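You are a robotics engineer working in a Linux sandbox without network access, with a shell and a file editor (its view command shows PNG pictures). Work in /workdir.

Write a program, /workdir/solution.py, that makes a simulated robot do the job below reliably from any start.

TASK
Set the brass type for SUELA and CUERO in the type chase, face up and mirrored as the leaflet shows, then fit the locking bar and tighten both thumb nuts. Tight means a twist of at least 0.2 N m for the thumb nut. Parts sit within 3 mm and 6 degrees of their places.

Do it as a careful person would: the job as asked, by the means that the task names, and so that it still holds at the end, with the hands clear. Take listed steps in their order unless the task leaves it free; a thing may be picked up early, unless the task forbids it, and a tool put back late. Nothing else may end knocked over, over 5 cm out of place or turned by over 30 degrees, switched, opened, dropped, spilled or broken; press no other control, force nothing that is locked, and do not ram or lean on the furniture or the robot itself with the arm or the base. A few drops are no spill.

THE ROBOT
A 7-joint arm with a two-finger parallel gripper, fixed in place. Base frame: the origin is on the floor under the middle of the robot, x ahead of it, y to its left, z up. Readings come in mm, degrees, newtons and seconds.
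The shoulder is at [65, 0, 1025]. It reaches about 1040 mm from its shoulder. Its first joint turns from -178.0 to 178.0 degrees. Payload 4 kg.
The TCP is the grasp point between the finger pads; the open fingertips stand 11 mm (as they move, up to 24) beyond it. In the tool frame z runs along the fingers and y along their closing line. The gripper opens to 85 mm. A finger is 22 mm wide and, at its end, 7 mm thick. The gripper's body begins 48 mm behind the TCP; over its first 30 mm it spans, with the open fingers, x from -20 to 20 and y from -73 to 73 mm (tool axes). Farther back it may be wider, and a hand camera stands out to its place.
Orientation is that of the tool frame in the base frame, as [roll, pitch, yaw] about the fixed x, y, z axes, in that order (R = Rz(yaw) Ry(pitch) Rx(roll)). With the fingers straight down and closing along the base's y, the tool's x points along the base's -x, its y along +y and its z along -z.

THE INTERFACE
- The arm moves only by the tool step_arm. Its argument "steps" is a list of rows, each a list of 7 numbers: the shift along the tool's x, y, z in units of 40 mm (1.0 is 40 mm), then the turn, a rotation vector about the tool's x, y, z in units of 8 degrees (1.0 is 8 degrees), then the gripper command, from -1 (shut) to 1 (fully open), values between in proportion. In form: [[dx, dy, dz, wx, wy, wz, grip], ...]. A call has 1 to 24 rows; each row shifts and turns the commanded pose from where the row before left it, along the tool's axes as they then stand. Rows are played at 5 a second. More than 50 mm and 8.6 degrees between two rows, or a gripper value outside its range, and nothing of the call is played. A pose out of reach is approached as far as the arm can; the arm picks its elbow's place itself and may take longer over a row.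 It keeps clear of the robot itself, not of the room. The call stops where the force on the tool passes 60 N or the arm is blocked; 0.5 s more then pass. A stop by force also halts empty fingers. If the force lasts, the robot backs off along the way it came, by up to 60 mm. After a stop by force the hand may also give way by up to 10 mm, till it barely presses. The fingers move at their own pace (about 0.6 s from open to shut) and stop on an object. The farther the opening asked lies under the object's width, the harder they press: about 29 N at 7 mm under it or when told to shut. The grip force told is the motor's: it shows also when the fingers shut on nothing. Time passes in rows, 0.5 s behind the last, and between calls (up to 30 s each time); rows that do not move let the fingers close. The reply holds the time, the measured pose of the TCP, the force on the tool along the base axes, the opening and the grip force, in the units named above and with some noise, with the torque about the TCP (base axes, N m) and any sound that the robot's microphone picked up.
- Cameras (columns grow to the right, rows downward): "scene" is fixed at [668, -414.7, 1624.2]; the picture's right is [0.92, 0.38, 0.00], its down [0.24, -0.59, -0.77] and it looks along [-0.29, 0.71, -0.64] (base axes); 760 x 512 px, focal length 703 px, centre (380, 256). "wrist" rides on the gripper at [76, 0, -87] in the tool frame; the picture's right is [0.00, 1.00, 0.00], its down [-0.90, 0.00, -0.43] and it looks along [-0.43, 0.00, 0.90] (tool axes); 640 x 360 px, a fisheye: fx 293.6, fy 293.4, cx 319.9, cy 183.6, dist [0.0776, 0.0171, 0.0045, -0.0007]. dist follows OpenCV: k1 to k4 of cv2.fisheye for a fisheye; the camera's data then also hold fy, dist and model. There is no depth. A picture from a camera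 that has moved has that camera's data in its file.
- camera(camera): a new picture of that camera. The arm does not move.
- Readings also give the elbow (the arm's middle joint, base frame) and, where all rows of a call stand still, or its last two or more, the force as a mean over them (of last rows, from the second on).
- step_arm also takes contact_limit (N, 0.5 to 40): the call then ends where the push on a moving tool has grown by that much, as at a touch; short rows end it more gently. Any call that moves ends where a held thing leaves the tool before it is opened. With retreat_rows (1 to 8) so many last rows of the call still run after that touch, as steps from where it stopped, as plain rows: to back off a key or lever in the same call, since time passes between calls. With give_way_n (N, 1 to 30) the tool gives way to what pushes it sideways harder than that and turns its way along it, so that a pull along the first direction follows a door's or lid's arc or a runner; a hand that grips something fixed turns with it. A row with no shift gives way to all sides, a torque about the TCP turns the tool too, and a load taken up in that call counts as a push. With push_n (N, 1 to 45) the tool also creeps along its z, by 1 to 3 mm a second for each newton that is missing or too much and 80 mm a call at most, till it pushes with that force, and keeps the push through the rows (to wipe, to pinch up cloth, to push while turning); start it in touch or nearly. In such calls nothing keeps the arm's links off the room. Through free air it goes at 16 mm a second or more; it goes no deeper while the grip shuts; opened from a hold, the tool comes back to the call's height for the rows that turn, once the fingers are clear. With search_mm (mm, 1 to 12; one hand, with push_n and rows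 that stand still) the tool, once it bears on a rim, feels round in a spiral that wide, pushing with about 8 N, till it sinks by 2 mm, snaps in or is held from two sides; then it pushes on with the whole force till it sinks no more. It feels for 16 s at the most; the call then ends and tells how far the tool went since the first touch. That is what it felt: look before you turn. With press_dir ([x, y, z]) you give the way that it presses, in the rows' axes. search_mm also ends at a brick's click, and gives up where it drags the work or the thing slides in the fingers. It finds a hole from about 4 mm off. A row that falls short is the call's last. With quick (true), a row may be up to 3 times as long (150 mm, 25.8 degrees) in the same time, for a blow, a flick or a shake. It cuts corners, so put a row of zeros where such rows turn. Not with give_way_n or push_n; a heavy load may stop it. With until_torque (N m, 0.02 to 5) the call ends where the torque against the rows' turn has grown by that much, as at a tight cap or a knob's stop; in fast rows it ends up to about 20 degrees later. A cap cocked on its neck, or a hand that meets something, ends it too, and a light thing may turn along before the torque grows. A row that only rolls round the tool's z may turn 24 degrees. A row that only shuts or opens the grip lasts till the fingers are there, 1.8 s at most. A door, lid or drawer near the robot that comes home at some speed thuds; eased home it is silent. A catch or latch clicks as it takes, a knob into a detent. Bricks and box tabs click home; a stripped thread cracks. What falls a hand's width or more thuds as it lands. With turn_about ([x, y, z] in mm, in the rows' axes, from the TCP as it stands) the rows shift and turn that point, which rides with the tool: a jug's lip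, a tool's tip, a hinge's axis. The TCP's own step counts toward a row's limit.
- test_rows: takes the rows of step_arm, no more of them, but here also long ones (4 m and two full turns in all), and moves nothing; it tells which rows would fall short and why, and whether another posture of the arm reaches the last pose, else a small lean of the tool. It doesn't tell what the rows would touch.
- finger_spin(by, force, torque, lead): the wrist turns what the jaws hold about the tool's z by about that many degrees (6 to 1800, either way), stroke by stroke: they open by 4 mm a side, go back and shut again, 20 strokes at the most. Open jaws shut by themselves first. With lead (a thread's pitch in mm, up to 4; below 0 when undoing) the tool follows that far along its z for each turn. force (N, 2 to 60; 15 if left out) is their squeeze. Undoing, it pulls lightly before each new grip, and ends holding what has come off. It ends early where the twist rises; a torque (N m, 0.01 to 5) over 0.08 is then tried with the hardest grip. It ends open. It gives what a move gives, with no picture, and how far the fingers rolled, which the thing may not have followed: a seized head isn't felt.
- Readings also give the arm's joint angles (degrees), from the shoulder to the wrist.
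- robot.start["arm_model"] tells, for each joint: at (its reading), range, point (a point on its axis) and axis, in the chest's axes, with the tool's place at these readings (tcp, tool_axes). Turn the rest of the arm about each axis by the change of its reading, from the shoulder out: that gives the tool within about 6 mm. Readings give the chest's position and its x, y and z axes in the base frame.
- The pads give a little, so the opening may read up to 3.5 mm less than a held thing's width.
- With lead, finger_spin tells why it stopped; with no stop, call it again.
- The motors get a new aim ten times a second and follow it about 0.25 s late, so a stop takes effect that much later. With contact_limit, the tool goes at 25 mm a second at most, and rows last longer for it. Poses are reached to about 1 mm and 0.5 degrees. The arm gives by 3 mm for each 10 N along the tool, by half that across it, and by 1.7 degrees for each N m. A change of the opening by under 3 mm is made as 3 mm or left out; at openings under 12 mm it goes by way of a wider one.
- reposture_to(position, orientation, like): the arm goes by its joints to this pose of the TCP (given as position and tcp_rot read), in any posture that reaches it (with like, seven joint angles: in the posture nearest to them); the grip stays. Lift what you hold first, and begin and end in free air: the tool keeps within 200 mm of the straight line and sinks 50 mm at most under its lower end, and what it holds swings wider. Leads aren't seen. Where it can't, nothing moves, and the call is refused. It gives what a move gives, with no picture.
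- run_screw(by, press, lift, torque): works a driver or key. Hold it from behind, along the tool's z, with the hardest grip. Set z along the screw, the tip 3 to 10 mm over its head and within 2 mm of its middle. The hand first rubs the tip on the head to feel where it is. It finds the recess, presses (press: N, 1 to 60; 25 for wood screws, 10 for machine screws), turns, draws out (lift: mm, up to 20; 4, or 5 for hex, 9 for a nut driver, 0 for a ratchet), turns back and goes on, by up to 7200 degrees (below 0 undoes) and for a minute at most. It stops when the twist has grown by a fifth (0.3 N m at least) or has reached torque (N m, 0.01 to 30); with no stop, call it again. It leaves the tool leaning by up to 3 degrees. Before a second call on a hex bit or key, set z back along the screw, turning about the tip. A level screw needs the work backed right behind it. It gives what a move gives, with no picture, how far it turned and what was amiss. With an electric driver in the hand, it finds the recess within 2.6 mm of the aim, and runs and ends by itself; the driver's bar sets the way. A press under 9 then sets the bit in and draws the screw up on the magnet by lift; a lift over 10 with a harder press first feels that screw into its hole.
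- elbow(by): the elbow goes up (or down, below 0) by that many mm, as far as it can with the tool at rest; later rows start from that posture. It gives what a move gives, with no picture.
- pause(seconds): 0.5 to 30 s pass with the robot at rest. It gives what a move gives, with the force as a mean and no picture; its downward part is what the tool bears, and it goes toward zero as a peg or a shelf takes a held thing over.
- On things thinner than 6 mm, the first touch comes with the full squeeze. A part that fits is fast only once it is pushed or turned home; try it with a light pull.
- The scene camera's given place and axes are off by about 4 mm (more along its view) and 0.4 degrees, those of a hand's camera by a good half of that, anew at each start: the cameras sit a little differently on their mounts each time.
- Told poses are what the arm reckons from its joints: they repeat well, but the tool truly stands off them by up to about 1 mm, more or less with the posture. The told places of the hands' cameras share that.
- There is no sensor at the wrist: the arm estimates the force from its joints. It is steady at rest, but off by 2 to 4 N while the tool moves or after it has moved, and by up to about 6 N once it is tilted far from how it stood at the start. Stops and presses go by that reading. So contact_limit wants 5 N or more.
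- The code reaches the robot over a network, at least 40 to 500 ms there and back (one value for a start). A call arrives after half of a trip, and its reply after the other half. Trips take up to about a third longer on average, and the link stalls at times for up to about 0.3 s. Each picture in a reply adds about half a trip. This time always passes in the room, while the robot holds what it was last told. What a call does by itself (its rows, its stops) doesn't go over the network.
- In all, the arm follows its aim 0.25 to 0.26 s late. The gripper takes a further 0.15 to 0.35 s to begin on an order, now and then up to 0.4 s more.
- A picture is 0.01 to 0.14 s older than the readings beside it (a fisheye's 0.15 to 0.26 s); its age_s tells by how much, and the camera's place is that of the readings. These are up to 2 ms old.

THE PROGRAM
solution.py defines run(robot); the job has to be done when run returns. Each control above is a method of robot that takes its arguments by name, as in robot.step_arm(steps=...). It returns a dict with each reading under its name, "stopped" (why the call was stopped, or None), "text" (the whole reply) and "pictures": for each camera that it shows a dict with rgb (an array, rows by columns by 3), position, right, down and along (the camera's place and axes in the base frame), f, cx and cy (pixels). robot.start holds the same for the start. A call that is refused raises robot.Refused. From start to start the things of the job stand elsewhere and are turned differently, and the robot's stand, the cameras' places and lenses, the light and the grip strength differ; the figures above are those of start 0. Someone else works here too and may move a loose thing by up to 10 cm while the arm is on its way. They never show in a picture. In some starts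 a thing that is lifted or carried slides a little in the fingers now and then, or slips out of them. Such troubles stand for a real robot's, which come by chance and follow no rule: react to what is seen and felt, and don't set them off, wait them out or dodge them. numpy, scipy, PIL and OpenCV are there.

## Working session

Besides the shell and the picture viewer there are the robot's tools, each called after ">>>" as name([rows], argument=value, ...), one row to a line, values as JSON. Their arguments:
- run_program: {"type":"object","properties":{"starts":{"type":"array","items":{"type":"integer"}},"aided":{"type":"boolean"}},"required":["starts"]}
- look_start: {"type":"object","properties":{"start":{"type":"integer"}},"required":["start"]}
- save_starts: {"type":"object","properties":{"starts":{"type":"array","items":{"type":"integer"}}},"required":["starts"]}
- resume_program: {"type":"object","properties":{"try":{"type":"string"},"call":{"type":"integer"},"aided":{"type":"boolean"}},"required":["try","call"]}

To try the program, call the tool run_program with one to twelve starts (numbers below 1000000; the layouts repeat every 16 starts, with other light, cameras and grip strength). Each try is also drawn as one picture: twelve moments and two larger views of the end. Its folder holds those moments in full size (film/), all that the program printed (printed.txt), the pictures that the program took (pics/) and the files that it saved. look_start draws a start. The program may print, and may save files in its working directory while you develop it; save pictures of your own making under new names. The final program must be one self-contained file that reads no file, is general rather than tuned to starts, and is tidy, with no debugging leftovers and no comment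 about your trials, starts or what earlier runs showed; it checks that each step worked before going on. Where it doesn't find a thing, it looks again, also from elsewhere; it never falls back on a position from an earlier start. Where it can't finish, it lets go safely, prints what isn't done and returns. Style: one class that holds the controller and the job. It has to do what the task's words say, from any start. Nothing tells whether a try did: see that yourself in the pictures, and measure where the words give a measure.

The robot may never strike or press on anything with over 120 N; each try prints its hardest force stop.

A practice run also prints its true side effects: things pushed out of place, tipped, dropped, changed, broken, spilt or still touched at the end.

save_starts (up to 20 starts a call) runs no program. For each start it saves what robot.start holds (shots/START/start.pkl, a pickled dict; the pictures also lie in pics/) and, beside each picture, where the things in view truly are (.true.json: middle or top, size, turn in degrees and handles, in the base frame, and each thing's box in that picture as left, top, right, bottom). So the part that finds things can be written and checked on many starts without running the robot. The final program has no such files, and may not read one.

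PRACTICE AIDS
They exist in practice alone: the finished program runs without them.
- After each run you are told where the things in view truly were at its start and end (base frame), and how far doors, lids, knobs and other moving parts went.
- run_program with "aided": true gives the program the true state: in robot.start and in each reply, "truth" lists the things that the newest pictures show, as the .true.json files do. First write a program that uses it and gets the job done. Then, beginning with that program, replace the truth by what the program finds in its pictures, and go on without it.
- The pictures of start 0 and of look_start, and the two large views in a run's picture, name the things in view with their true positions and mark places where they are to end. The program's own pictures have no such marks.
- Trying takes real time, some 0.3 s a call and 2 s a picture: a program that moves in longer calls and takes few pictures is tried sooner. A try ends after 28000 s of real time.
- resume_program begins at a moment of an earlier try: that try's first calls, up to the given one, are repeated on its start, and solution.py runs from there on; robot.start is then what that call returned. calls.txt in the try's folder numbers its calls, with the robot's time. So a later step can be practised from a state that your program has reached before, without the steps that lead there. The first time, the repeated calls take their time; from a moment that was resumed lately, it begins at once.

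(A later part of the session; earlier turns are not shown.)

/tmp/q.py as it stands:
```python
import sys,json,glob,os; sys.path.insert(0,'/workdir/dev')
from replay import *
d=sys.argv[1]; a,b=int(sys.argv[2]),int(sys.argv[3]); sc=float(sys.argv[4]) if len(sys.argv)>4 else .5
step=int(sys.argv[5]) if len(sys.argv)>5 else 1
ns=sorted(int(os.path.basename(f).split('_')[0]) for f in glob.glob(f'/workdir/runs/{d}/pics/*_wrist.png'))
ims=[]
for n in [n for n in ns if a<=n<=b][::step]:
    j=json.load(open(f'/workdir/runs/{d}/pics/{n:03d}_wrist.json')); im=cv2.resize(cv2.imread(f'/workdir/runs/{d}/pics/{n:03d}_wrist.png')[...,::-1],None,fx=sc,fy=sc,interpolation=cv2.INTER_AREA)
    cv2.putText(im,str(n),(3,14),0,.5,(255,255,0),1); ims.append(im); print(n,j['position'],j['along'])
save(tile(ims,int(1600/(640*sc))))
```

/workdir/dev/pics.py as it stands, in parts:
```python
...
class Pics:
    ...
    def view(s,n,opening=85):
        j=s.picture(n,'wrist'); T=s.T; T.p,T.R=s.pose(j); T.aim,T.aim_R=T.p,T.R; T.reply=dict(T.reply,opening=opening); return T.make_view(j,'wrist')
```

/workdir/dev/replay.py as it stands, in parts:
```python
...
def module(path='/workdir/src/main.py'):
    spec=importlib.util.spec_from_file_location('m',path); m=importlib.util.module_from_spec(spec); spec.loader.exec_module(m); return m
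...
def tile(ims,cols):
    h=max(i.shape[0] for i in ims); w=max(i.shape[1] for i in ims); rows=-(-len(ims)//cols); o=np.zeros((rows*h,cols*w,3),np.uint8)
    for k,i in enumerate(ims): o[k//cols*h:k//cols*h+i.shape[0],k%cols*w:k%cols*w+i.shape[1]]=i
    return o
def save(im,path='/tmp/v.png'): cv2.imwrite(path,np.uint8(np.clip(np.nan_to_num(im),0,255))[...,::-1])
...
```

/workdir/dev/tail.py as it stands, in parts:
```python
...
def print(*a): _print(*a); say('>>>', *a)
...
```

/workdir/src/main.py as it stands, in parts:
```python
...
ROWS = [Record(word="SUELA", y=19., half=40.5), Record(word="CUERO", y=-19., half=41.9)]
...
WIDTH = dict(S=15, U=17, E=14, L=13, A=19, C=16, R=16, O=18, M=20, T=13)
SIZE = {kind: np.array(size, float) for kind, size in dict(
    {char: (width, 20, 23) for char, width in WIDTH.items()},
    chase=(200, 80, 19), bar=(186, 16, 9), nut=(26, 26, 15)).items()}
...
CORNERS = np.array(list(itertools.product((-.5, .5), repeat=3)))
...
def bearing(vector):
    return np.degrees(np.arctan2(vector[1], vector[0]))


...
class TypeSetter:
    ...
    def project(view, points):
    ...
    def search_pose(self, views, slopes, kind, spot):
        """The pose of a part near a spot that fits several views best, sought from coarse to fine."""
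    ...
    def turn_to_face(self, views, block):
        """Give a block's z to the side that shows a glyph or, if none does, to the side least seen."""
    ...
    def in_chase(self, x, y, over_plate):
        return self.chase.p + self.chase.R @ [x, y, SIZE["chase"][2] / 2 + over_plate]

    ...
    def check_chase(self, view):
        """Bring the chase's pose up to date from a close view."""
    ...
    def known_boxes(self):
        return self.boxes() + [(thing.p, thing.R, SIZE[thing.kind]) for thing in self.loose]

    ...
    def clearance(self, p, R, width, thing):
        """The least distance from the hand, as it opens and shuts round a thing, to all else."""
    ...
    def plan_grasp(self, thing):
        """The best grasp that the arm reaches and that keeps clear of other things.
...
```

>>> run_program(starts=[300,301,302,303,304,305,306,307])

```text
start 300: the program ran to its end; ended at 1075 s after 501 calls; force stops 1, the hardest at 60 N; side effects: none; picture: runs/039_start300/film.png
truly, at the start (base frame, mm): letter s type middle [442.0, 310.0, 752.0], turned -123.0 degrees; letter u type middle [293.0, 567.0, 752.0], turned -52.0 degrees; letter e type middle [363.0, 264.0, 752.0], turned -75.0 degrees; letter l type middle [324.0, 650.0, 752.0], turned -22.0 degrees; letter a type middle [244.0, 530.0, 752.0], turned -173.0 degrees; letter c type middle [163.0, 477.0, 752.0], turned -63.0 degrees; letter u type middle [502.0, 392.0, 752.0], turned -179.0 degrees; letter e type middle [178.0, 600.0, 752.0], turned 41.0 degrees; letter r type middle [709.0, 325.0, 752.0], turned -48.0 degrees; letter o type middle [130.0, 553.0, 752.0], turned -110.0 degrees; locking bar middle [536.0, 448.0, 744.0], turned -46.0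 degrees; thumb nut middle [286.0, 705.0, 747.0], turned -102.0 degrees; thumb nut middle [647.0, 356.0, 747.0], turned -111.0 degrees; letter t type middle [488.0, 233.0, 752.0], turned -35.0 degrees; type chase middle [362.0, 447.0, 760.0], turned -45.0 degrees; heel lift middle [619.0, 206.0, 744.0], turned -10.0 degrees
truly, at the end (base frame, mm): letter s type middle [430.0, 467.0, 764.0], turned -45.0 degrees; letter u type middle [419.0, 479.0, 764.0], turned -45.0 degrees; letter e type middle [408.0, 490.0, 764.0], turned -45.0 degrees; letter l type middle [398.0, 500.0, 764.0], turned -45.0 degrees; letter a type middle [387.0, 511.0, 765.0], turned -45.0 degrees; letter c type middle [163.0, 477.0, 752.0], turned -63.0 degrees; letter u type middle [502.0, 392.0, 752.0], turned -179.0 degrees; letter e type middle [178.0, 600.0, 752.0], turned 41.0 degrees; letter r type middle [709.0, 325.0, 752.0], turned -48.0 degrees; letter o type middle [130.0, 553.0, 752.0], turned -110.0 degrees; locking bar middle [536.0, 448.0, 744.0], turned -46.0 degrees; thumb nut middle [286.0, 705.0, 747.0], turned -102.0 degrees; thumb nut middle [647.0, 356.0, 747.0], turned -111.0 degrees; type chase middle [363.0, 447.0, 760.0], turned -45.0 degrees; letter m type middle [276.0, 615.0, 752.0], turned -51.0 degrees; leaflet middle [539.0, 665.0, 873.0], turned -45.0 degrees
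Trouble: A slipped out of the fingers
Trouble: the fingers missed A
Trouble: the fingers missed A
Trouble: the fingers missed A
Trouble: the fingers missed A
Trouble: the fingers missed A
Trouble: the fingers missed A
Trouble: the fingers missed C
Trouble: stopped in row 1: the force on the tool passed its limit at 60 N (the readings are from after the stop); the commanded pose is now the measured one
Not done: A of SUELA, C of CUERO, U of CUERO, E of CUERO, R of CUERO, O of CUERO, the locking bar, a thumb nut, a thumb nut

start 301: the program ran to its end; ended at 1103 s after 642 calls; force stops 0; side effects: none; picture: runs/039_start301/film.png
truly, at the start (base frame, mm): letter s type middle [594.0, 80.0, 752.0], turned 156.0 degrees; letter u type middle [523.0, 369.0, 752.0], turned 39.0 degrees; letter e type middle [481.0, 141.0, 752.0], turned -156.0 degrees; letter l type middle [309.0, 376.0, 752.0], turned 157.0 degrees; letter a type middle [368.0, 105.0, 752.0], turned -103.0 degrees; letter c type middle [201.0, 266.0, 752.0], turned 64.0 degrees; letter u type middle [552.0, 136.0, 752.0], turned -6.0 degrees; letter e type middle [394.0, 489.0, 752.0], turned -128.0 degrees; letter r type middle [637.0, 193.0, 752.0], turned -106.0 degrees; letter o type middle [307.0, 170.0, 752.0], turned 8.0 degrees; locking bar middle [435.0, 399.0, 744.0], turned -46.0 degrees; thumb nut middle [287.0, 484.0, 747.0], turned -122.0 degrees; thumb nut middle [593.0, 284.0, 747.0], turned -156.0 degrees; letter t type middle [523.0, 57.0, 752.0], turned -35.0 degrees; heel lift middle [652.0, -86.0, 744.0], turned -115.0 degrees; heel lift middle [655.0, 29.0, 744.0], turned -10.0 degrees
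truly, at the end (base frame, mm): letter s type middle [464.0, 290.0, 764.0], turned 135.0 degrees; letter u type middle [426.0, 275.0, 764.0], turned -45.0 degrees; letter e type middle [441.0, 313.0, 764.0], turned -45.0 degrees; letter l type middle [432.0, 323.0, 764.0], turned -45.0 degrees; letter a type middle [420.0, 335.0, 764.0], turned -45.0 degrees; letter c type middle [438.0, 263.0, 764.0], turned -45.0 degrees; letter u type middle [453.0, 302.0, 764.0], turned -45.0 degrees; letter e type middle [415.0, 286.0, 764.0], turned -45.0 degrees; letter r type middle [404.0, 296.0, 764.0], turned -45.0 degrees; letter o type middle [392.0, 309.0, 764.0], turned 135.0 degrees; locking bar middle [427.0, 300.0, 763.0], turned -45.0 degrees; thumb nut middle [484.0, 244.0, 775.0], turned -177.0 degrees; thumb nut middle [370.0, 356.0, 775.0], turned 180.0 degrees; type chase middle [397.0, 270.0, 760.0], turned -45.0 degrees; letter m type middle [311.0, 438.0, 752.0], turned -51.0 degrees; leaflet middle [590.0, 544.0, 873.0], turned -45.0 degrees
The job is done.

start 302: the program ran to its end; ended at 1199 s after 704 calls; force stops 0; side effects: none; picture: runs/039_start302/film.png
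truly, at the start (base frame, mm): letter s type middle [722.0, 214.0, 752.0], turned -69.0 degrees; letter u type middle [348.0, 417.0, 752.0], turned 2.0 degrees; letter e type middle [790.0, 345.0, 752.0], turned 0.0 degrees; letter l type middle [357.0, 488.0, 752.0], turned 100.0 degrees; letter a type middle [606.0, 262.0, 752.0], turned -112.0 degrees; letter c type middle [432.0, 595.0, 752.0], turned 117.0 degrees; letter u type middle [672.0, 223.0, 752.0], turned -165.0 degrees; letter e type middle [354.0, 542.0, 752.0], turned 67.0 degrees; letter r type middle [705.0, 321.0, 752.0], turned -131.0 degrees; letter o type middle [270.0, 436.0, 752.0], turned -62.0 degrees; locking bar middle [616.0, 433.0, 744.0], turned -37.0 degrees; thumb nut middle [403.0, 461.0, 747.0], turned -147.0 degrees; thumb nut middle [474.0, 543.0, 747.0], turned 137.0 degrees; type chase middle [504.0, 377.0, 760.0], turned -45.0 degrees; letter m type middle [417.0, 544.0, 752.0], turned -51.0 degrees; letter t type middle [629.0, 163.0, 752.0], turned -35.0 degrees
truly, at the end (base frame, mm): letter s type middle [571.0, 397.0, 764.0], turned -45.0 degrees; letter u type middle [559.0, 408.0, 764.0], turned -45.0 degrees; letter e type middle [521.0, 392.0, 764.0], turned -45.0 degrees; letter l type middle [538.0, 429.0, 764.0], turned -46.0 degrees; letter a type middle [526.0, 441.0, 764.0], turned -46.0 degrees; letter c type middle [544.0, 370.0, 764.0], turned -45.0 degrees; letter u type middle [532.0, 382.0, 764.0], turned -45.0 degrees; letter e type middle [548.0, 420.0, 764.0], turned -45.0 degrees; letter r type middle [511.0, 403.0, 764.0], turned -45.0 degrees; letter o type middle [499.0, 415.0, 764.0], turned -45.0 degrees; locking bar middle [534.0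, 407.0, 763.0], turned -45.0 degrees; thumb nut middle [477.0, 463.0, 775.0], turned 179.0 degrees; thumb nut middle [590.0, 350.0, 775.0], turned 101.0 degrees; type chase middle [504.0, 377.0, 760.0], turned -45.0 degrees; letter m type middle [417.0, 544.0, 752.0], turned -51.0 degrees; leaflet middle [664.0, 612.0, 873.0], turned -49.0 degrees
Trouble: the fingers missed C
The job is done.

start 303: the program ran to its end; ended at 1382 s after 783 calls; force stops 0; side effects: none; picture: runs/039_start303/film.png
truly, at the start (base frame, mm): letter s type middle [401.0, 179.0, 752.0], turned -162.0 degrees; letter u type middle [265.0, 420.0, 752.0], turned 53.0 degrees; letter e type middle [490.0, 50.0, 752.0], turned -148.0 degrees; letter l type middle [445.0, 452.0, 752.0], turned 10.0 degrees; letter a type middle [584.0, 162.0, 752.0], turned -138.0 degrees; letter c type middle [382.0, 499.0, 752.0], turned -37.0 degrees; letter u type middle [513.0, 87.0, 752.0], turned 42.0 degrees; letter e type middle [307.0, 525.0, 752.0], turned 160.0 degrees; letter r type middle [537.0, 127.0, 752.0], turned -12.0 degrees; letter o type middle [281.0, 454.0, 752.0], turned -132.0 degrees; locking bar middle [568.0, 241.0, 744.0], turned -132.0 degrees; thumb nut middle [278.0, 350.0, 747.0], turned -107.0 degrees; thumb nut middle [706.0, 237.0, 747.0], turned 164.0 degrees; letter m type middle [346.0, 474.0, 752.0], turned -51.0 degrees; type chase middle [433.0, 306.0, 760.0], turned -45.0 degrees
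truly, at the end (base frame, mm): letter s type middle [500.0, 326.0, 764.0], turned -45.0 degrees; letter u type middle [461.0, 310.0, 764.0], turned -45.0 degrees; letter e type middle [450.0, 321.0, 764.0], turned -45.0 degrees; letter l type middle [467.0, 359.0, 764.0], turned -45.0 degrees; letter a type middle [455.0, 371.0, 764.0], turned -45.0 degrees; letter c type middle [473.0, 298.0, 764.0], turned -45.0 degrees; letter u type middle [488.0, 338.0, 764.0], turned -45.0 degrees; letter e type middle [477.0, 349.0, 764.0], turned -45.0 degrees; letter r type middle [440.0, 332.0, 764.0], turned -45.0 degrees; letter o type middle [428.0, 345.0, 764.0], turned 135.0 degrees; locking bar middle [463.0, 336.0, 763.0], turned -45.0 degrees; thumb nut middle [406.0, 393.0, 775.0], turned -159.0 degrees; thumb nut middle [519.0, 279.0, 775.0], turned 162.0 degrees; type chase middle [433.0, 306.0, 760.0], turned -45.0 degrees; letter m type middle [346.0, 474.0, 752.0], turned -51.0 degrees; leaflet middle [627.0, 535.0, 873.0], turned -38.0 degrees
Trouble: U slipped out of the fingers
Trouble: C slipped out of the fingers
Trouble: R slipped out of the fingers
The job is done.

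start 304: the program ran to its end; ended at 1215 s after 680 calls; force stops 0; side effects: none; picture: runs/039_start304/film.png
truly, at the start (base frame, mm): letter s type middle [574.0, 483.0, 752.0], turned 168.0 degrees; letter u type middle [308.0, 806.0, 752.0], turned 86.0 degrees; letter e type middle [291.0, 390.0, 752.0], turned 78.0 degrees; letter l type middle [258.0, 618.0, 752.0], turned -124.0 degrees; letter a type middle [472.0, 340.0, 752.0], turned -30.0 degrees; letter c type middle [258.0, 729.0, 752.0], turned -94.0 degrees; letter u type middle [604.0, 401.0, 752.0], turned 29.0 degrees; letter e type middle [214.0, 574.0, 752.0], turned -117.0 degrees; letter r type middle [255.0, 425.0, 752.0], turned -8.0 degrees; letter o type middle [197.0, 526.0, 752.0], turned 90.0 degrees; locking bar middle [436.0, 658.0, 744.0], turned -18.0 degrees; thumb nut middle [88.0, 608.0, 747.0], turned 54.0 degrees; thumb nut middle [450.0, 247.0, 747.0], turned 152.0 degrees; type chase middle [362.0, 518.0, 760.0], turned -45.0 degrees; letter t type middle [488.0, 304.0, 752.0], turned -35.0 degrees; letter m type middle [276.0, 686.0, 752.0], turned -51.0 degrees
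truly, at the end (base frame, mm): letter s type middle [429.0, 538.0, 764.0], turned -45.0 degrees; letter u type middle [391.0, 522.0, 764.0], turned -45.0 degrees; letter e type middle [406.0, 560.0, 764.0], turned -45.0 degrees; letter l type middle [397.0, 570.0, 764.0], turned -45.0 degrees; letter a type middle [384.0, 583.0, 764.0], turned -45.0 degrees; letter c type middle [402.0, 511.0, 764.0], turned -45.0 degrees; letter u type middle [417.0, 549.0, 764.0], turned -45.0 degrees; letter e type middle [380.0, 533.0, 764.0], turned -45.0 degrees; letter r type middle [369.0, 544.0, 764.0], turned -45.0 degrees; letter o type middle [357.0, 557.0, 764.0], turned -45.0 degrees; locking bar middle [392.0, 547.0, 763.0], turned 135.0 degrees; thumb nut middle [336.0, 604.0, 775.0], turned -1.0 degrees; thumb nut middle [449.0, 491.0, 775.0], turned 157.0 degrees; type chase middle [362.0, 518.0, 760.0], turned -45.0 degrees; letter m type middle [276.0, 686.0, 752.0], turned -51.0 degrees; leaflet middle [554.0, 791.0, 873.0], turned -45.0 degrees
The job is done.

start 305: the program ran to its end; ended at 1139 s after 625 calls; force stops 0; side effects: none; picture: runs/039_start305/film.png
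truly, at the start (base frame, mm): letter s type middle [558.0, 442.0, 752.0], turned 138.0 degrees; letter u type middle [129.0, 484.0, 752.0], turned -126.0 degrees; letter e type middle [468.0, 617.0, 752.0], turned 3.0 degrees; letter l type middle [229.0, 621.0, 752.0], turned -142.0 degrees; letter a type middle [563.0, 362.0, 752.0], turned -111.0 degrees; letter c type middle [331.0, 634.0, 752.0], turned -70.0 degrees; letter u type middle [503.0, 374.0, 752.0], turned 50.0 degrees; letter e type middle [298.0, 333.0, 752.0], turned -82.0 degrees; letter r type middle [548.0, 278.0, 752.0], turned -93.0 degrees; letter o type middle [234.0, 539.0, 752.0], turned -29.0 degrees; locking bar middle [450.0, 525.0, 744.0], turned -46.0 degrees; thumb nut middle [185.0, 464.0, 747.0], turned 166.0 degrees; thumb nut middle [389.0, 270.0, 747.0], turned -17.0 degrees; type chase middle [362.0, 447.0, 760.0], turned -45.0 degrees; letter m type middle [276.0, 615.0, 752.0], turned -51.0 degrees; letter t type middle [488.0, 233.0, 752.0], turned -35.0 degrees
truly, at the end (base frame, mm): letter s type middle [429.0, 469.0, 764.0], turned 135.0 degrees; letter u type middle [418.0, 480.0, 764.0], turned -45.0 degrees; letter e type middle [380.0, 464.0, 764.0], turned -45.0 degrees; letter l type middle [397.0, 501.0, 764.0], turned -45.0 degrees; letter a type middle [385.0, 513.0, 764.0], turned -45.0 degrees; letter c type middle [403.0, 441.0, 764.0], turned -45.0 degrees; letter u type middle [391.0, 453.0, 764.0], turned -45.0 degrees; letter e type middle [407.0, 491.0, 764.0], turned -45.0 degrees; letter r type middle [370.0, 475.0, 764.0], turned -45.0 degrees; letter o type middle [358.0, 487.0, 764.0], turned 135.0 degrees; locking bar middle [393.0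, 479.0, 763.0], turned -45.0 degrees; thumb nut middle [336.0, 535.0, 775.0], turned 119.0 degrees; thumb nut middle [449.0, 422.0, 775.0], turned -31.0 degrees; type chase middle [362.0, 448.0, 760.0], turned -45.0 degrees; letter m type middle [276.0, 615.0, 752.0], turned -51.0 degrees; leaflet middle [585.0, 690.0, 873.0], turned -47.0 degrees
The job is done.

start 306: the program ran to its end; ended at 1093 s after 626 calls; force stops 0; side effects: none; picture: runs/039_start306/film.png
truly, at the start (base frame, mm): letter s type middle [333.0, 260.0, 752.0], turned 39.0 degrees; letter u type middle [195.0, 473.0, 752.0], turned 108.0 degrees; letter e type middle [723.0, 341.0, 752.0], turned 148.0 degrees; letter l type middle [457.0, 526.0, 752.0], turned -129.0 degrees; letter a type middle [303.0, 293.0, 752.0], turned 60.0 degrees; letter c type middle [511.0, 512.0, 752.0], turned -77.0 degrees; letter u type middle [451.0, 236.0, 752.0], turned 122.0 degrees; letter e type middle [230.0, 439.0, 752.0], turned -37.0 degrees; letter r type middle [579.0, 312.0, 752.0], turned 86.0 degrees; letter o type middle [273.0, 480.0, 752.0], turned -54.0 degrees; locking bar middle [610.0, 415.0, 744.0], turned 131.0 degrees; thumb nut middle [144.0, 490.0, 747.0], turned -127.0 degrees; thumb nut middle [478.0, 299.0, 747.0], turned 1.0 degrees; letter t type middle [523.0, 198.0, 752.0], turned -35.0 degrees; type chase middle [398.0, 412.0, 760.0], turned -45.0 degrees; heel lift middle [655.0, 170.0, 744.0], turned -10.0 degrees
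truly, at the end (base frame, mm): letter s type middle [465.0, 433.0, 764.0], turned 135.0 degrees; letter u type middle [427.0, 417.0, 764.0], turned -45.0 degrees; letter e type middle [415.0, 428.0, 764.0], turned -45.0 degrees; letter l type middle [433.0, 465.0, 764.0], turned -45.0 degrees; letter a type middle [421.0, 476.0, 764.0], turned -45.0 degrees; letter c type middle [438.0, 406.0, 764.0], turned -45.0 degrees; letter u type middle [453.0, 444.0, 764.0], turned -45.0 degrees; letter e type middle [443.0, 455.0, 764.0], turned -45.0 degrees; letter r type middle [405.0, 439.0, 764.0], turned -45.0 degrees; letter o type middle [392.0, 452.0, 764.0], turned -45.0 degrees; locking bar middle [428.0, 443.0, 763.0], turned 135.0 degrees; thumb nut middle [484.0, 386.0, 775.0], turned 167.0 degrees; thumb nut middle [371.0, 499.0, 775.0], turned -26.0 degrees; type chase middle [398.0, 412.0, 760.0], turned -45.0 degrees; letter m type middle [311.0, 580.0, 752.0], turned -51.0 degrees; leaflet middle [565.0, 667.0, 873.0], turned -45.0 degrees
The job is done.

start 307: the program ran to its end; ended at 1524 s after 757 calls; force stops 0; side effects: none; picture: runs/039_start307/film.png
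truly, at the start (base frame, mm): letter s type middle [511.0, 130.0, 752.0], turned 129.0 degrees; letter u type middle [287.0, 255.0, 752.0], turned -89.0 degrees; letter e type middle [559.0, 246.0, 752.0], turned -44.0 degrees; letter l type middle [423.0, 470.0, 752.0], turned -146.0 degrees; letter a type middle [667.0, 329.0, 752.0], turned 24.0 degrees; letter c type middle [388.0, 490.0, 752.0], turned -155.0 degrees; letter u type middle [796.0, 230.0, 752.0], turned 105.0 degrees; letter e type middle [221.0, 370.0, 752.0], turned 119.0 degrees; letter r type middle [391.0, 157.0, 752.0], turned 85.0 degrees; letter o type middle [277.0, 390.0, 752.0], turned 116.0 degrees; locking bar middle [548.0, 427.0, 744.0], turned -26.0 degrees; thumb nut middle [302.0, 438.0, 747.0], turned 7.0 degrees; thumb nut middle [594.0, 148.0, 747.0], turned -16.0 degrees; letter t type middle [559.0, 92.0, 752.0], turned -35.0 degrees; heel lift middle [688.0, -50.0, 744.0], turned -115.0 degrees; heel lift middle [690.0, 64.0, 744.0], turned -10.0 degrees
truly, at the end (base frame, mm): letter s type middle [499.0, 326.0, 764.0], turned 135.0 degrees; letter u type middle [488.0, 337.0, 764.0], turned -45.0 degrees; letter e type middle [477.0, 349.0, 764.0], turned -45.0 degrees; letter l type middle [467.0, 358.0, 764.0], turned -45.0 degrees; letter a type middle [455.0, 370.0, 764.0], turned -45.0 degrees; letter c type middle [473.0, 298.0, 764.0], turned -45.0 degrees; letter u type middle [461.0, 310.0, 764.0], turned -45.0 degrees; letter e type middle [451.0, 322.0, 764.0], turned -45.0 degrees; letter r type middle [440.0, 332.0, 764.0], turned -45.0 degrees; letter o type middle [427.0, 345.0, 764.0], turned 135.0 degrees; locking bar middle [463.0, 336.0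, 763.0], turned -45.0 degrees; thumb nut middle [520.0, 279.0, 775.0], turned -37.0 degrees; thumb nut middle [406.0, 392.0, 775.0], turned -14.0 degrees; type chase middle [433.0, 306.0, 760.0], turned -45.0 degrees; letter m type middle [346.0, 474.0, 752.0], turned -51.0 degrees; leaflet middle [634.0, 569.0, 873.0], turned -44.0 degrees
Trouble: the fingers missed L
Trouble: O slipped out of the fingers
The job is done.
```

```bash
cd /workdir; ls runs/039_start300/pics | grep png | tr '\n' ' '; sed -n 175,260p runs/039_start300/calls.txt | cut -c1-200
```

```text
000_scene.png 000_wrist.png 006_wrist.png 010_wrist.png 013_wrist.png 019_wrist.png 025_wrist.png 028_wrist.png 042_wrist.png 046_wrist.png 050_wrist.png 054_wrist.png 061_wrist.png 074_wrist.png 086_wrist.png 092_wrist.png 105_wrist.png 116_wrist.png 120_wrist.png 131_wrist.png 143_wrist.png 146_wrist.png 156_wrist.png 167_wrist.png 173_wrist.png 186_wrist.png 193_wrist.png 196_wrist.png 200_wrist.png 203_wrist.png 208_wrist.png 211_wrist.png 217_wrist.png 220_wrist.png 234_wrist.png 241_wrist.png 245_wrist.png 248_wrist.png 251_wrist.png 256_wrist.png 259_wrist.png 264_wrist.png 267_wrist.png 282_wrist.png 288_wrist.png 292_wrist.png 295_wrist.png 298_wrist.png 303_wrist.png 306_wrist.png 311_wrist.png 314_wrist.png 329_wrist.png 336_wrist.png 339_wrist.png 342_wrist.png 345_wrist.png 350_wrist.png 353_wrist.png 358_wrist.png 361_wrist.png 375_wrist.png 381_wrist.png 385_wrist.png 388_wrist.png 391_wrist.png 395_wrist.png 398_wrist.png 404_wrist.png 407_wrist.png 421_wrist.png 428_wrist.png 431_wrist.png 434_wrist.png 437_wrist.png 441_wrist.png 444_wrist.png 450_wrist.png 453_wrist.png 468_wrist.png 474_wrist.png 477_wrist.png 480_wrist.png 483_wrist.png 487_wrist.png 491_wrist.png 496_wrist.png 499_wrist.png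 514_wrist.png 520_wrist.png 523_wrist.png 526_wrist.png 529_wrist.png 533_wrist.png 536_wrist.png 542_wrist.png 545_wrist.png 175 323.9 s pause
176 324.1 s camera
177 326.5 s step_arm
178 327.6 s pause
179 327.8 s camera
180 329.4 s step_arm
181 338.7 s reposture_to
182 339.6 s step_arm
183 340.7 s pause
184 340.8 s camera
185 342.5 s step_arm
186 343.6 s pause
187 343.8 s camera
188 349.5 s step_arm
189 355.3 s reposture_to
190 357.4 s step_arm
191 360.1 s step_arm
192 361.5 s step_arm
193 362.9 s step_arm
194 364.0 s step_arm
195 365.2 s step_arm
196 367.4 s step_arm
197 371.8 s reposture_to
198 373.5 s step_arm
199 374.6 s pause
200 374.7 s camera
201 377.6 s step_arm
202 378.4 s step_arm
203 389.0 s reposture_to
204 390.8 s step_arm
205 392.0 s pause
206 392.1 s camera
207 398.6 s step_arm
208 399.7 s pause
209 399.9 s camera
210 406.9 s step_arm
211 408.1 s pause
212 408.3 s camera
213 415.6 s step_arm
214 416.8 s pause
215 416.9 s camera
216 429.4 s step_arm
217 431.5 s step_arm
218 432.6 s pause
219 432.7 s camera
220 434.4 s step_arm
221 435.5 s pause
222 435.6 s camera
223 436.5 s step_arm
224 446.1 s reposture_to
225 447.0 s step_arm
226 448.1 s pause
227 448.3 s camera
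228 449.9 s step_arm
229 451.0 s pause
230 451.2 s camera
231 456.9 s step_arm
232 462.8 s reposture_to
233 465.0 s step_arm
234 467.6 s step_arm
235 468.9 s step_arm
236 470.1 s step_arm
237 471.2 s step_arm
238 472.4 s step_arm
239 474.6 s step_arm
240 479.1 s reposture_to
241 481.5 s step_arm
242 482.6 s pause
243 482.8 s camera
244 486.5 s step_arm
245 487.5 s step_arm
246 498.1 s reposture_to
247 499.9 s step_arm
248 501.0 s pause
249 501.2 s camera
250 507.8 s step_arm
251 508.9 s pause
252 509.0 s camera
253 516.6 s step_arm
254 517.7 s pause
255 517.9 s camera
256 525.1 s step_arm
257 526.2 s pause
258 526.4 s camera
259 536.9 s step_arm
260 539.1 s step_arm
```

View /workdir/runs/039_start300/film.png

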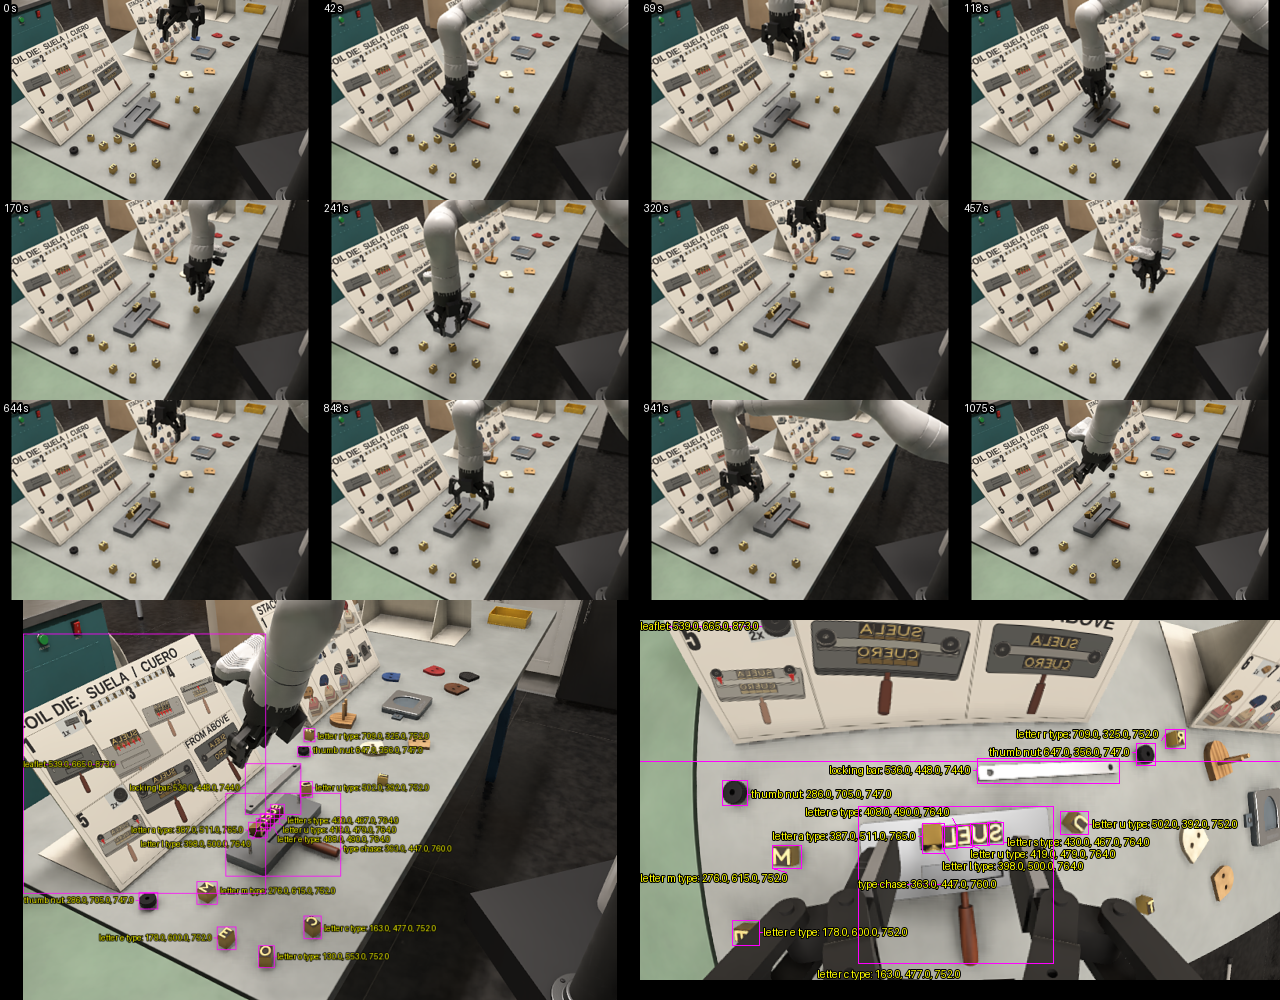

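```bash
cd /workdir; python3 /tmp/q.py 039_start300 167 267 0.62
```

```text
167 [445.7, 448.1, 916.9] [-0.3011, 0.3072, -0.9028]
173 [320.6, 539.9, 917.1] [-0.4214, -0.0584, -0.905]
186 [338.3, 530.3, 1014.6] [0.3007, -0.3046, -0.9037]
193 [249.5, 588.5, 1056.6] [-0.3024, 0.312, -0.9007]
196 [367.6, 502.3, 1055.8] [-0.3028, 0.3094, -0.9014]
200 [480.6, 388.8, 1056.7] [-0.3031, 0.304, -0.9032]
203 [592.4, 274.9, 1057.0] [-0.3011, 0.3046, -0.9037]
208 [487.9, 541.5, 917.9] [-0.3635, 0.2269, -0.9035]
211 [398.0, 398.0, 917.0] [-0.3649, 0.2264, -0.9031]
217 [267.1, 476.0, 918.2] [0.3655, -0.2257, -0.9031]
220 [356.2, 620.5, 918.1] [0.3743, -0.2215, -0.9005]
234 [338.7, 531.0, 1015.3] [0.3009, -0.3021, -0.9046]
241 [248.6, 588.5, 1055.6] [-0.2983, 0.3055, -0.9042]
245 [366.5, 501.0, 1055.5] [-0.3032, 0.3062, -0.9024]
248 [479.4, 387.4, 1055.1] [-0.3033, 0.3064, -0.9023]
251 [592.2, 274.3, 1055.5] [-0.303, 0.3068, -0.9022]
256 [485.3, 541.7, 917.0] [-0.3625, 0.2275, -0.9038]
259 [396.1, 395.7, 917.2] [-0.3621, 0.2275, -0.904]
264 [266.3, 476.2, 918.5] [0.3686, -0.2238, -0.9022]
267 [356.2, 620.4, 917.8] [0.3687, -0.2234, -0.9024]
```

View /tmp/v.png

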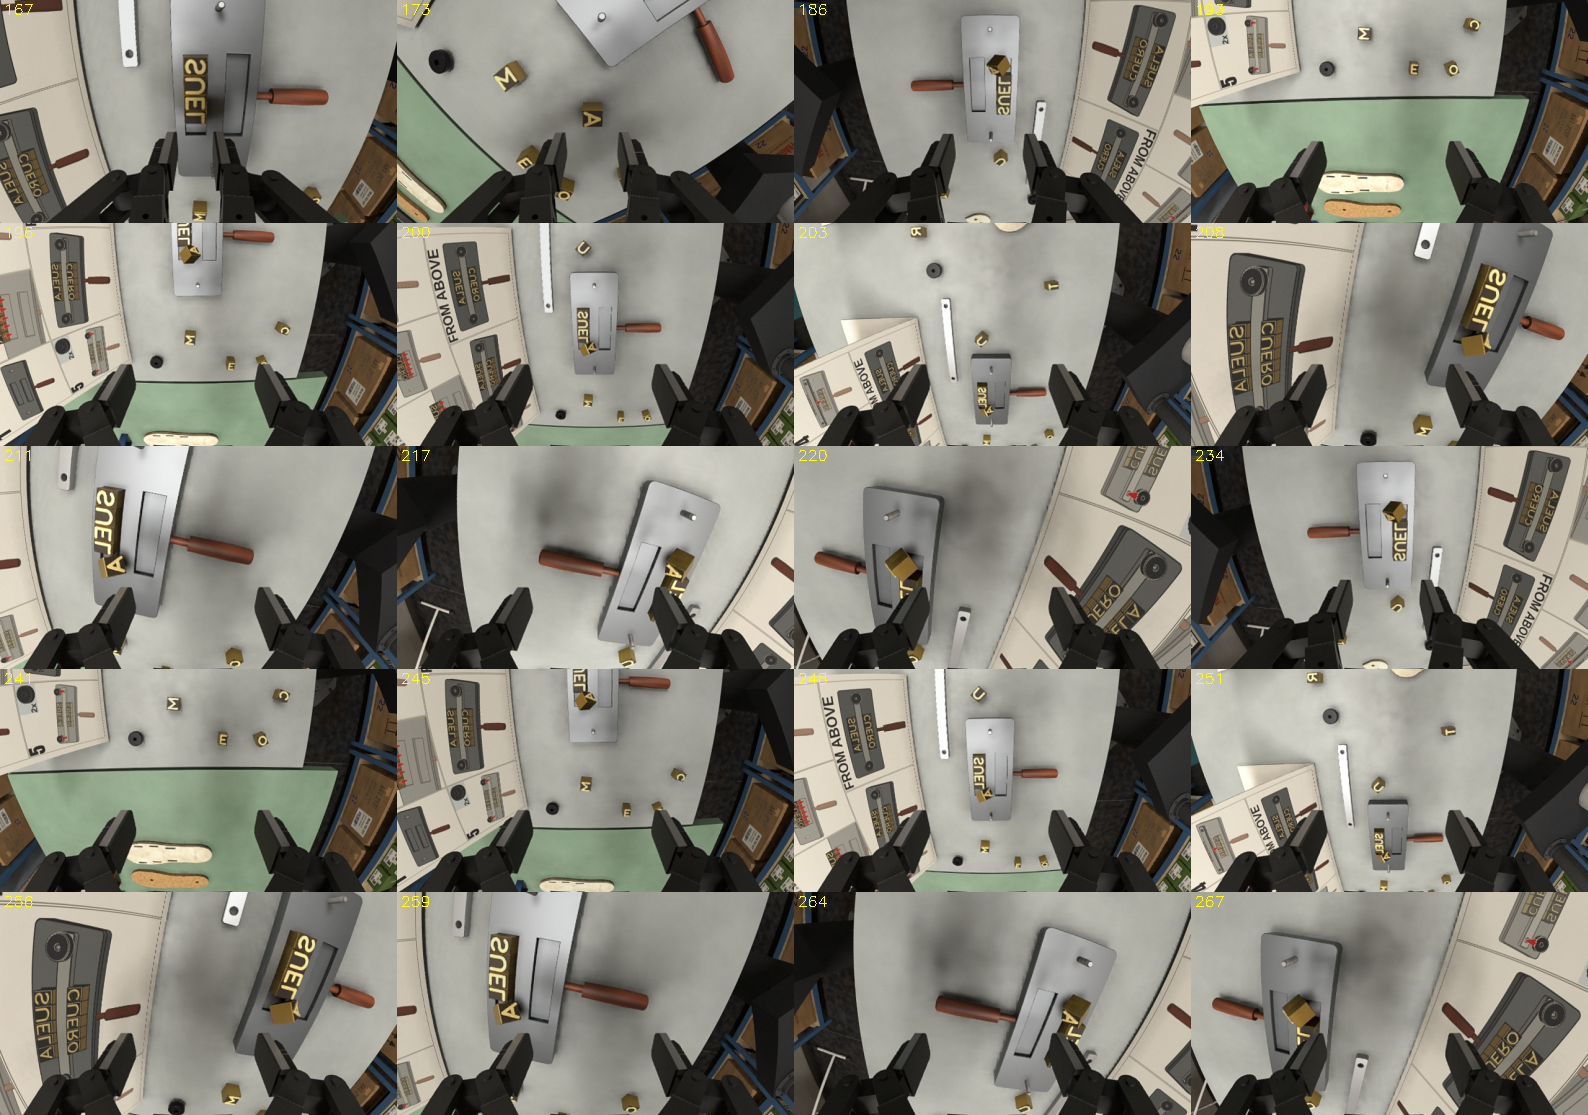

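```bash
cd /workdir; cat dev/state.py; cat > /tmp/a.py <<'E'
import sys; sys.path.insert(0,'/workdir/dev')
from pics import *
m=module(); P=Pics('039_start300',m); T=P.T
print(T.chase.p,m.bearing(T.chase.R[:,0]),T.level)
row=m.ROWS[0]; x=row.half
for ch in 'SUEL':
    x-=m.WIDTH[ch]/2; T.fitted.append(m.Record(kind=ch,row=row,packed=x,p=np.array([x,row.y,14.]))); x-=m.WIDTH[ch]/2
ims=[]
def draw(v,fit):
    s=4; c=np.int32(T.project(v,fit.p)); im=cv2.resize(np.uint8(v.rgb),None,fx=s,fy=s,interpolation=cv2.INTER_CUBIC)
    co=T.project(v,fit.p+(m.CORNERS*m.SIZE[fit.kind])@fit.R.T)
    for i in range(8):
        for j in range(i):
            if (m.CORNERS[i]!=m.CORNERS[j]).sum()==1: cv2.line(im,tuple(np.int32((co[i]+.5)*s)),tuple(np.int32((co[j]+.5)*s)),(255,0,0) if m.CORNERS[i][2]+m.CORNERS[j][2]>.5 else (0,255,255),1)
    im=cv2.copyMakeBorder(im,200,200,200,200,cv2.BORDER_CONSTANT); c=c*s+200
    return im[c[1]-110:c[1]+110,c[0]-190:c[0]+190]
for ns in ([208,211,217,220],[256,259,264,267],[303,306,311,314],[350,353,358,361],[395,398,404,407],[441,444,450,453],[487,491,496,499],[533,536,542,545]):
    views=[P.view(n) for n in ns]
    T.check_chase(views[0])
    spot=T.in_chase(-29,19,8)
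    slopes=[T.slopes(v,'C',T.known_boxes()) for v in views]
    fit=max((T.search_pose(views,slopes,k,spot) for k in 'LCA'),key=lambda f:f.score)
    T.turn_to_face(views,fit)
    g=T.plan_grasp(fit); C=T.chase.R
    print(ns[0],fit.kind,'%.0f'%fit.score,(fit.p-T.in_chase(0,0,0))@C,(C.T@fit.R).T.round(2).tolist())
    if g.cost<np.inf:
        print('    grasp tip',(g.p+24*g.R[:,2]-T.in_chase(0,0,0))@C,'y',C.T@g.R[:,1],'z',C.T@g.R[:,2],'w',g.width,'cost %.0f clear %.1f'%(g.cost,T.clearance(g.p,g.R,g.width,fit)))
        T.missed.append(g)
    ims+=[draw(v,fit) for v in views]
save(tile(ims,4))
E
python3 /tmp/a.py
```

```text
import sys; sys.path.insert(0,'/workdir/dev')
from replay import *
import os
def calibrated(T):
    while True:
        try: T.find_chase(); T.calibrate(); return
        except RuntimeError: T.free_hand()
def state(run, m, upto=None):
    """A controller calibrated as in that run, with the first survey's map; calls with lazily decoded pictures."""
    calls=light(run)
    class Lazy(dict):
        def __getitem__(s,k):
            v=dict.__getitem__(s,k); return cv2.imdecode(v,1) if k=='rgb' else v
    for n,k,r in calls:
        if r.get('pictures'): r['pictures']={c:Lazy(v) for c,v in r['pictures'].items()}
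    cache=f'/tmp/st_{run}.pkl'
    if not os.path.exists(cache):
        m0=module(sorted(glob.glob(f'/workdir/runs/{run}*'))[0]+'/solution.py'); T=m0.TypeSetter(Fake(calls)); calibrated(T); i=T.robot.i
        idx=[j for j in range(i+1,len(calls)) if calls[j][0]=='camera'][:4]
        for j in idx: T.map_bench(view_at(T,calls,j))
        pickle.dump({k:getattr(T,k,150) for k in 'mount level chase white bench off_bench map_middle back depth'.split()},open(cache,'wb'))
    T=m.TypeSetter(Fake(calls)); T.__dict__.update(pickle.load(open(cache,'rb'))); return T,calls
def cams(calls,a,b): return [j for j in range(a,min(b+1,len(calls))) if calls[j][0]=='camera']
def kind(t): n=t['name']; return n[7].upper() if 'letter' in n else 'bar' if 'locking bar' in n else 'nut' if 'thumb nut' in n else None
def crop(T,v,p,half=32,zoom=3):
    c=T.project(v,np.array(p,float)); M=np.array([[zoom,0,zoom*(half-c[0])],[0,zoom,zoom*(half-c[1])]],float)
    return np.uint8(np.clip(cv2.warpAffine(v.rgb,M,(2*half*zoom,)*2,flags=cv2.INTER_CUBIC),0,255)).copy()
[390.74 477.35 749.5 ] -45.108481642322005 740
208 A 104 [-31.98  11.03  13.23] [[0.8, 0.41, -0.43], [0.02, 0.71, 0.7], [0.59, -0.57, 0.56]]
    grasp tip [-30.5    2.15  30.15] y [ 0.8   0.41 -0.43] z [-0.58  0.37 -0.73] w 19.000000000000004 cost 116 clear 3.0
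256 A 106 [-32.09  11.08  13.41] [[0.82, 0.39, -0.41], [0.0, 0.73, 0.69], [0.57, -0.57, 0.6]]
    grasp tip [-31.42   6.63  29.91] y [ 0.82  0.39 -0.41] z [-0.55  0.39 -0.74] w 19.000000000000004 cost 136 clear 3.1
303 A 104 [-32.33  11.31  13.41] [[-0.82, -0.39, 0.41], [0.0, -0.73, -0.68], [0.57, -0.56, 0.61]]
    grasp tip [-32.51   2.32  22.7 ] y [ 0.82  0.39 -0.41] z [-0.57  0.58 -0.59] w 19.000000000000004 cost 140 clear 0.8
350 A 104 [-32.13  11.11  13.11] [[-0.82, -0.39, 0.41], [0.01, -0.73, -0.68], [0.57, -0.56, 0.61]]
    grasp tip [-31.44   6.66  29.53] y [ 0.82  0.39 -0.41] z [-0.55  0.39 -0.74] w 19.000000000000004 cost 165 clear 2.8
395 A 104 [-32.35  11.11  13.24] [[0.82, 0.38, -0.42], [0.01, 0.73, 0.68], [0.57, -0.56, 0.6]]
    grasp tip [-32.35  11.11  21.37] y [ 0.57 -0.56  0.6 ] z [ 0.71 -0.04 -0.71] w 23.000000000000004 cost 149 clear 3.4
441 A 86 [-28.21  18.35   7.48] [[0.01, -0.48, -0.88], [1.0, -0.04, 0.03], [-0.05, -0.88, 0.48]]
    grasp tip [-28.31   9.35  16.54] y [ 1.   -0.04  0.03] z [ 0.05  0.59 -0.81] w 20.0 cost 80 clear 3.2
487 C 79 [-30.11  20.09   8.46] [[0.02, -0.41, -0.91], [1.0, -0.03, 0.03], [-0.04, -0.91, 0.41]]
    grasp tip [-30.14  15.59  20.58] y [ 0.99 -0.07  0.09] z [ 0.11  0.58 -0.8 ] w 20.0 cost 110 clear 3.0
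533 A 77 [-28.91  19.43   7.63] [[-0.04, 0.47, 0.88], [-1.0, 0.01, -0.05], [-0.03, -0.88, 0.47]]
    grasp tip [-29.07  28.43  21.53] y [ 0.98 -0.08  0.18] z [ 0.19  0.46 -0.87] w 20.000000000000004 cost 117 clear 2.1
```

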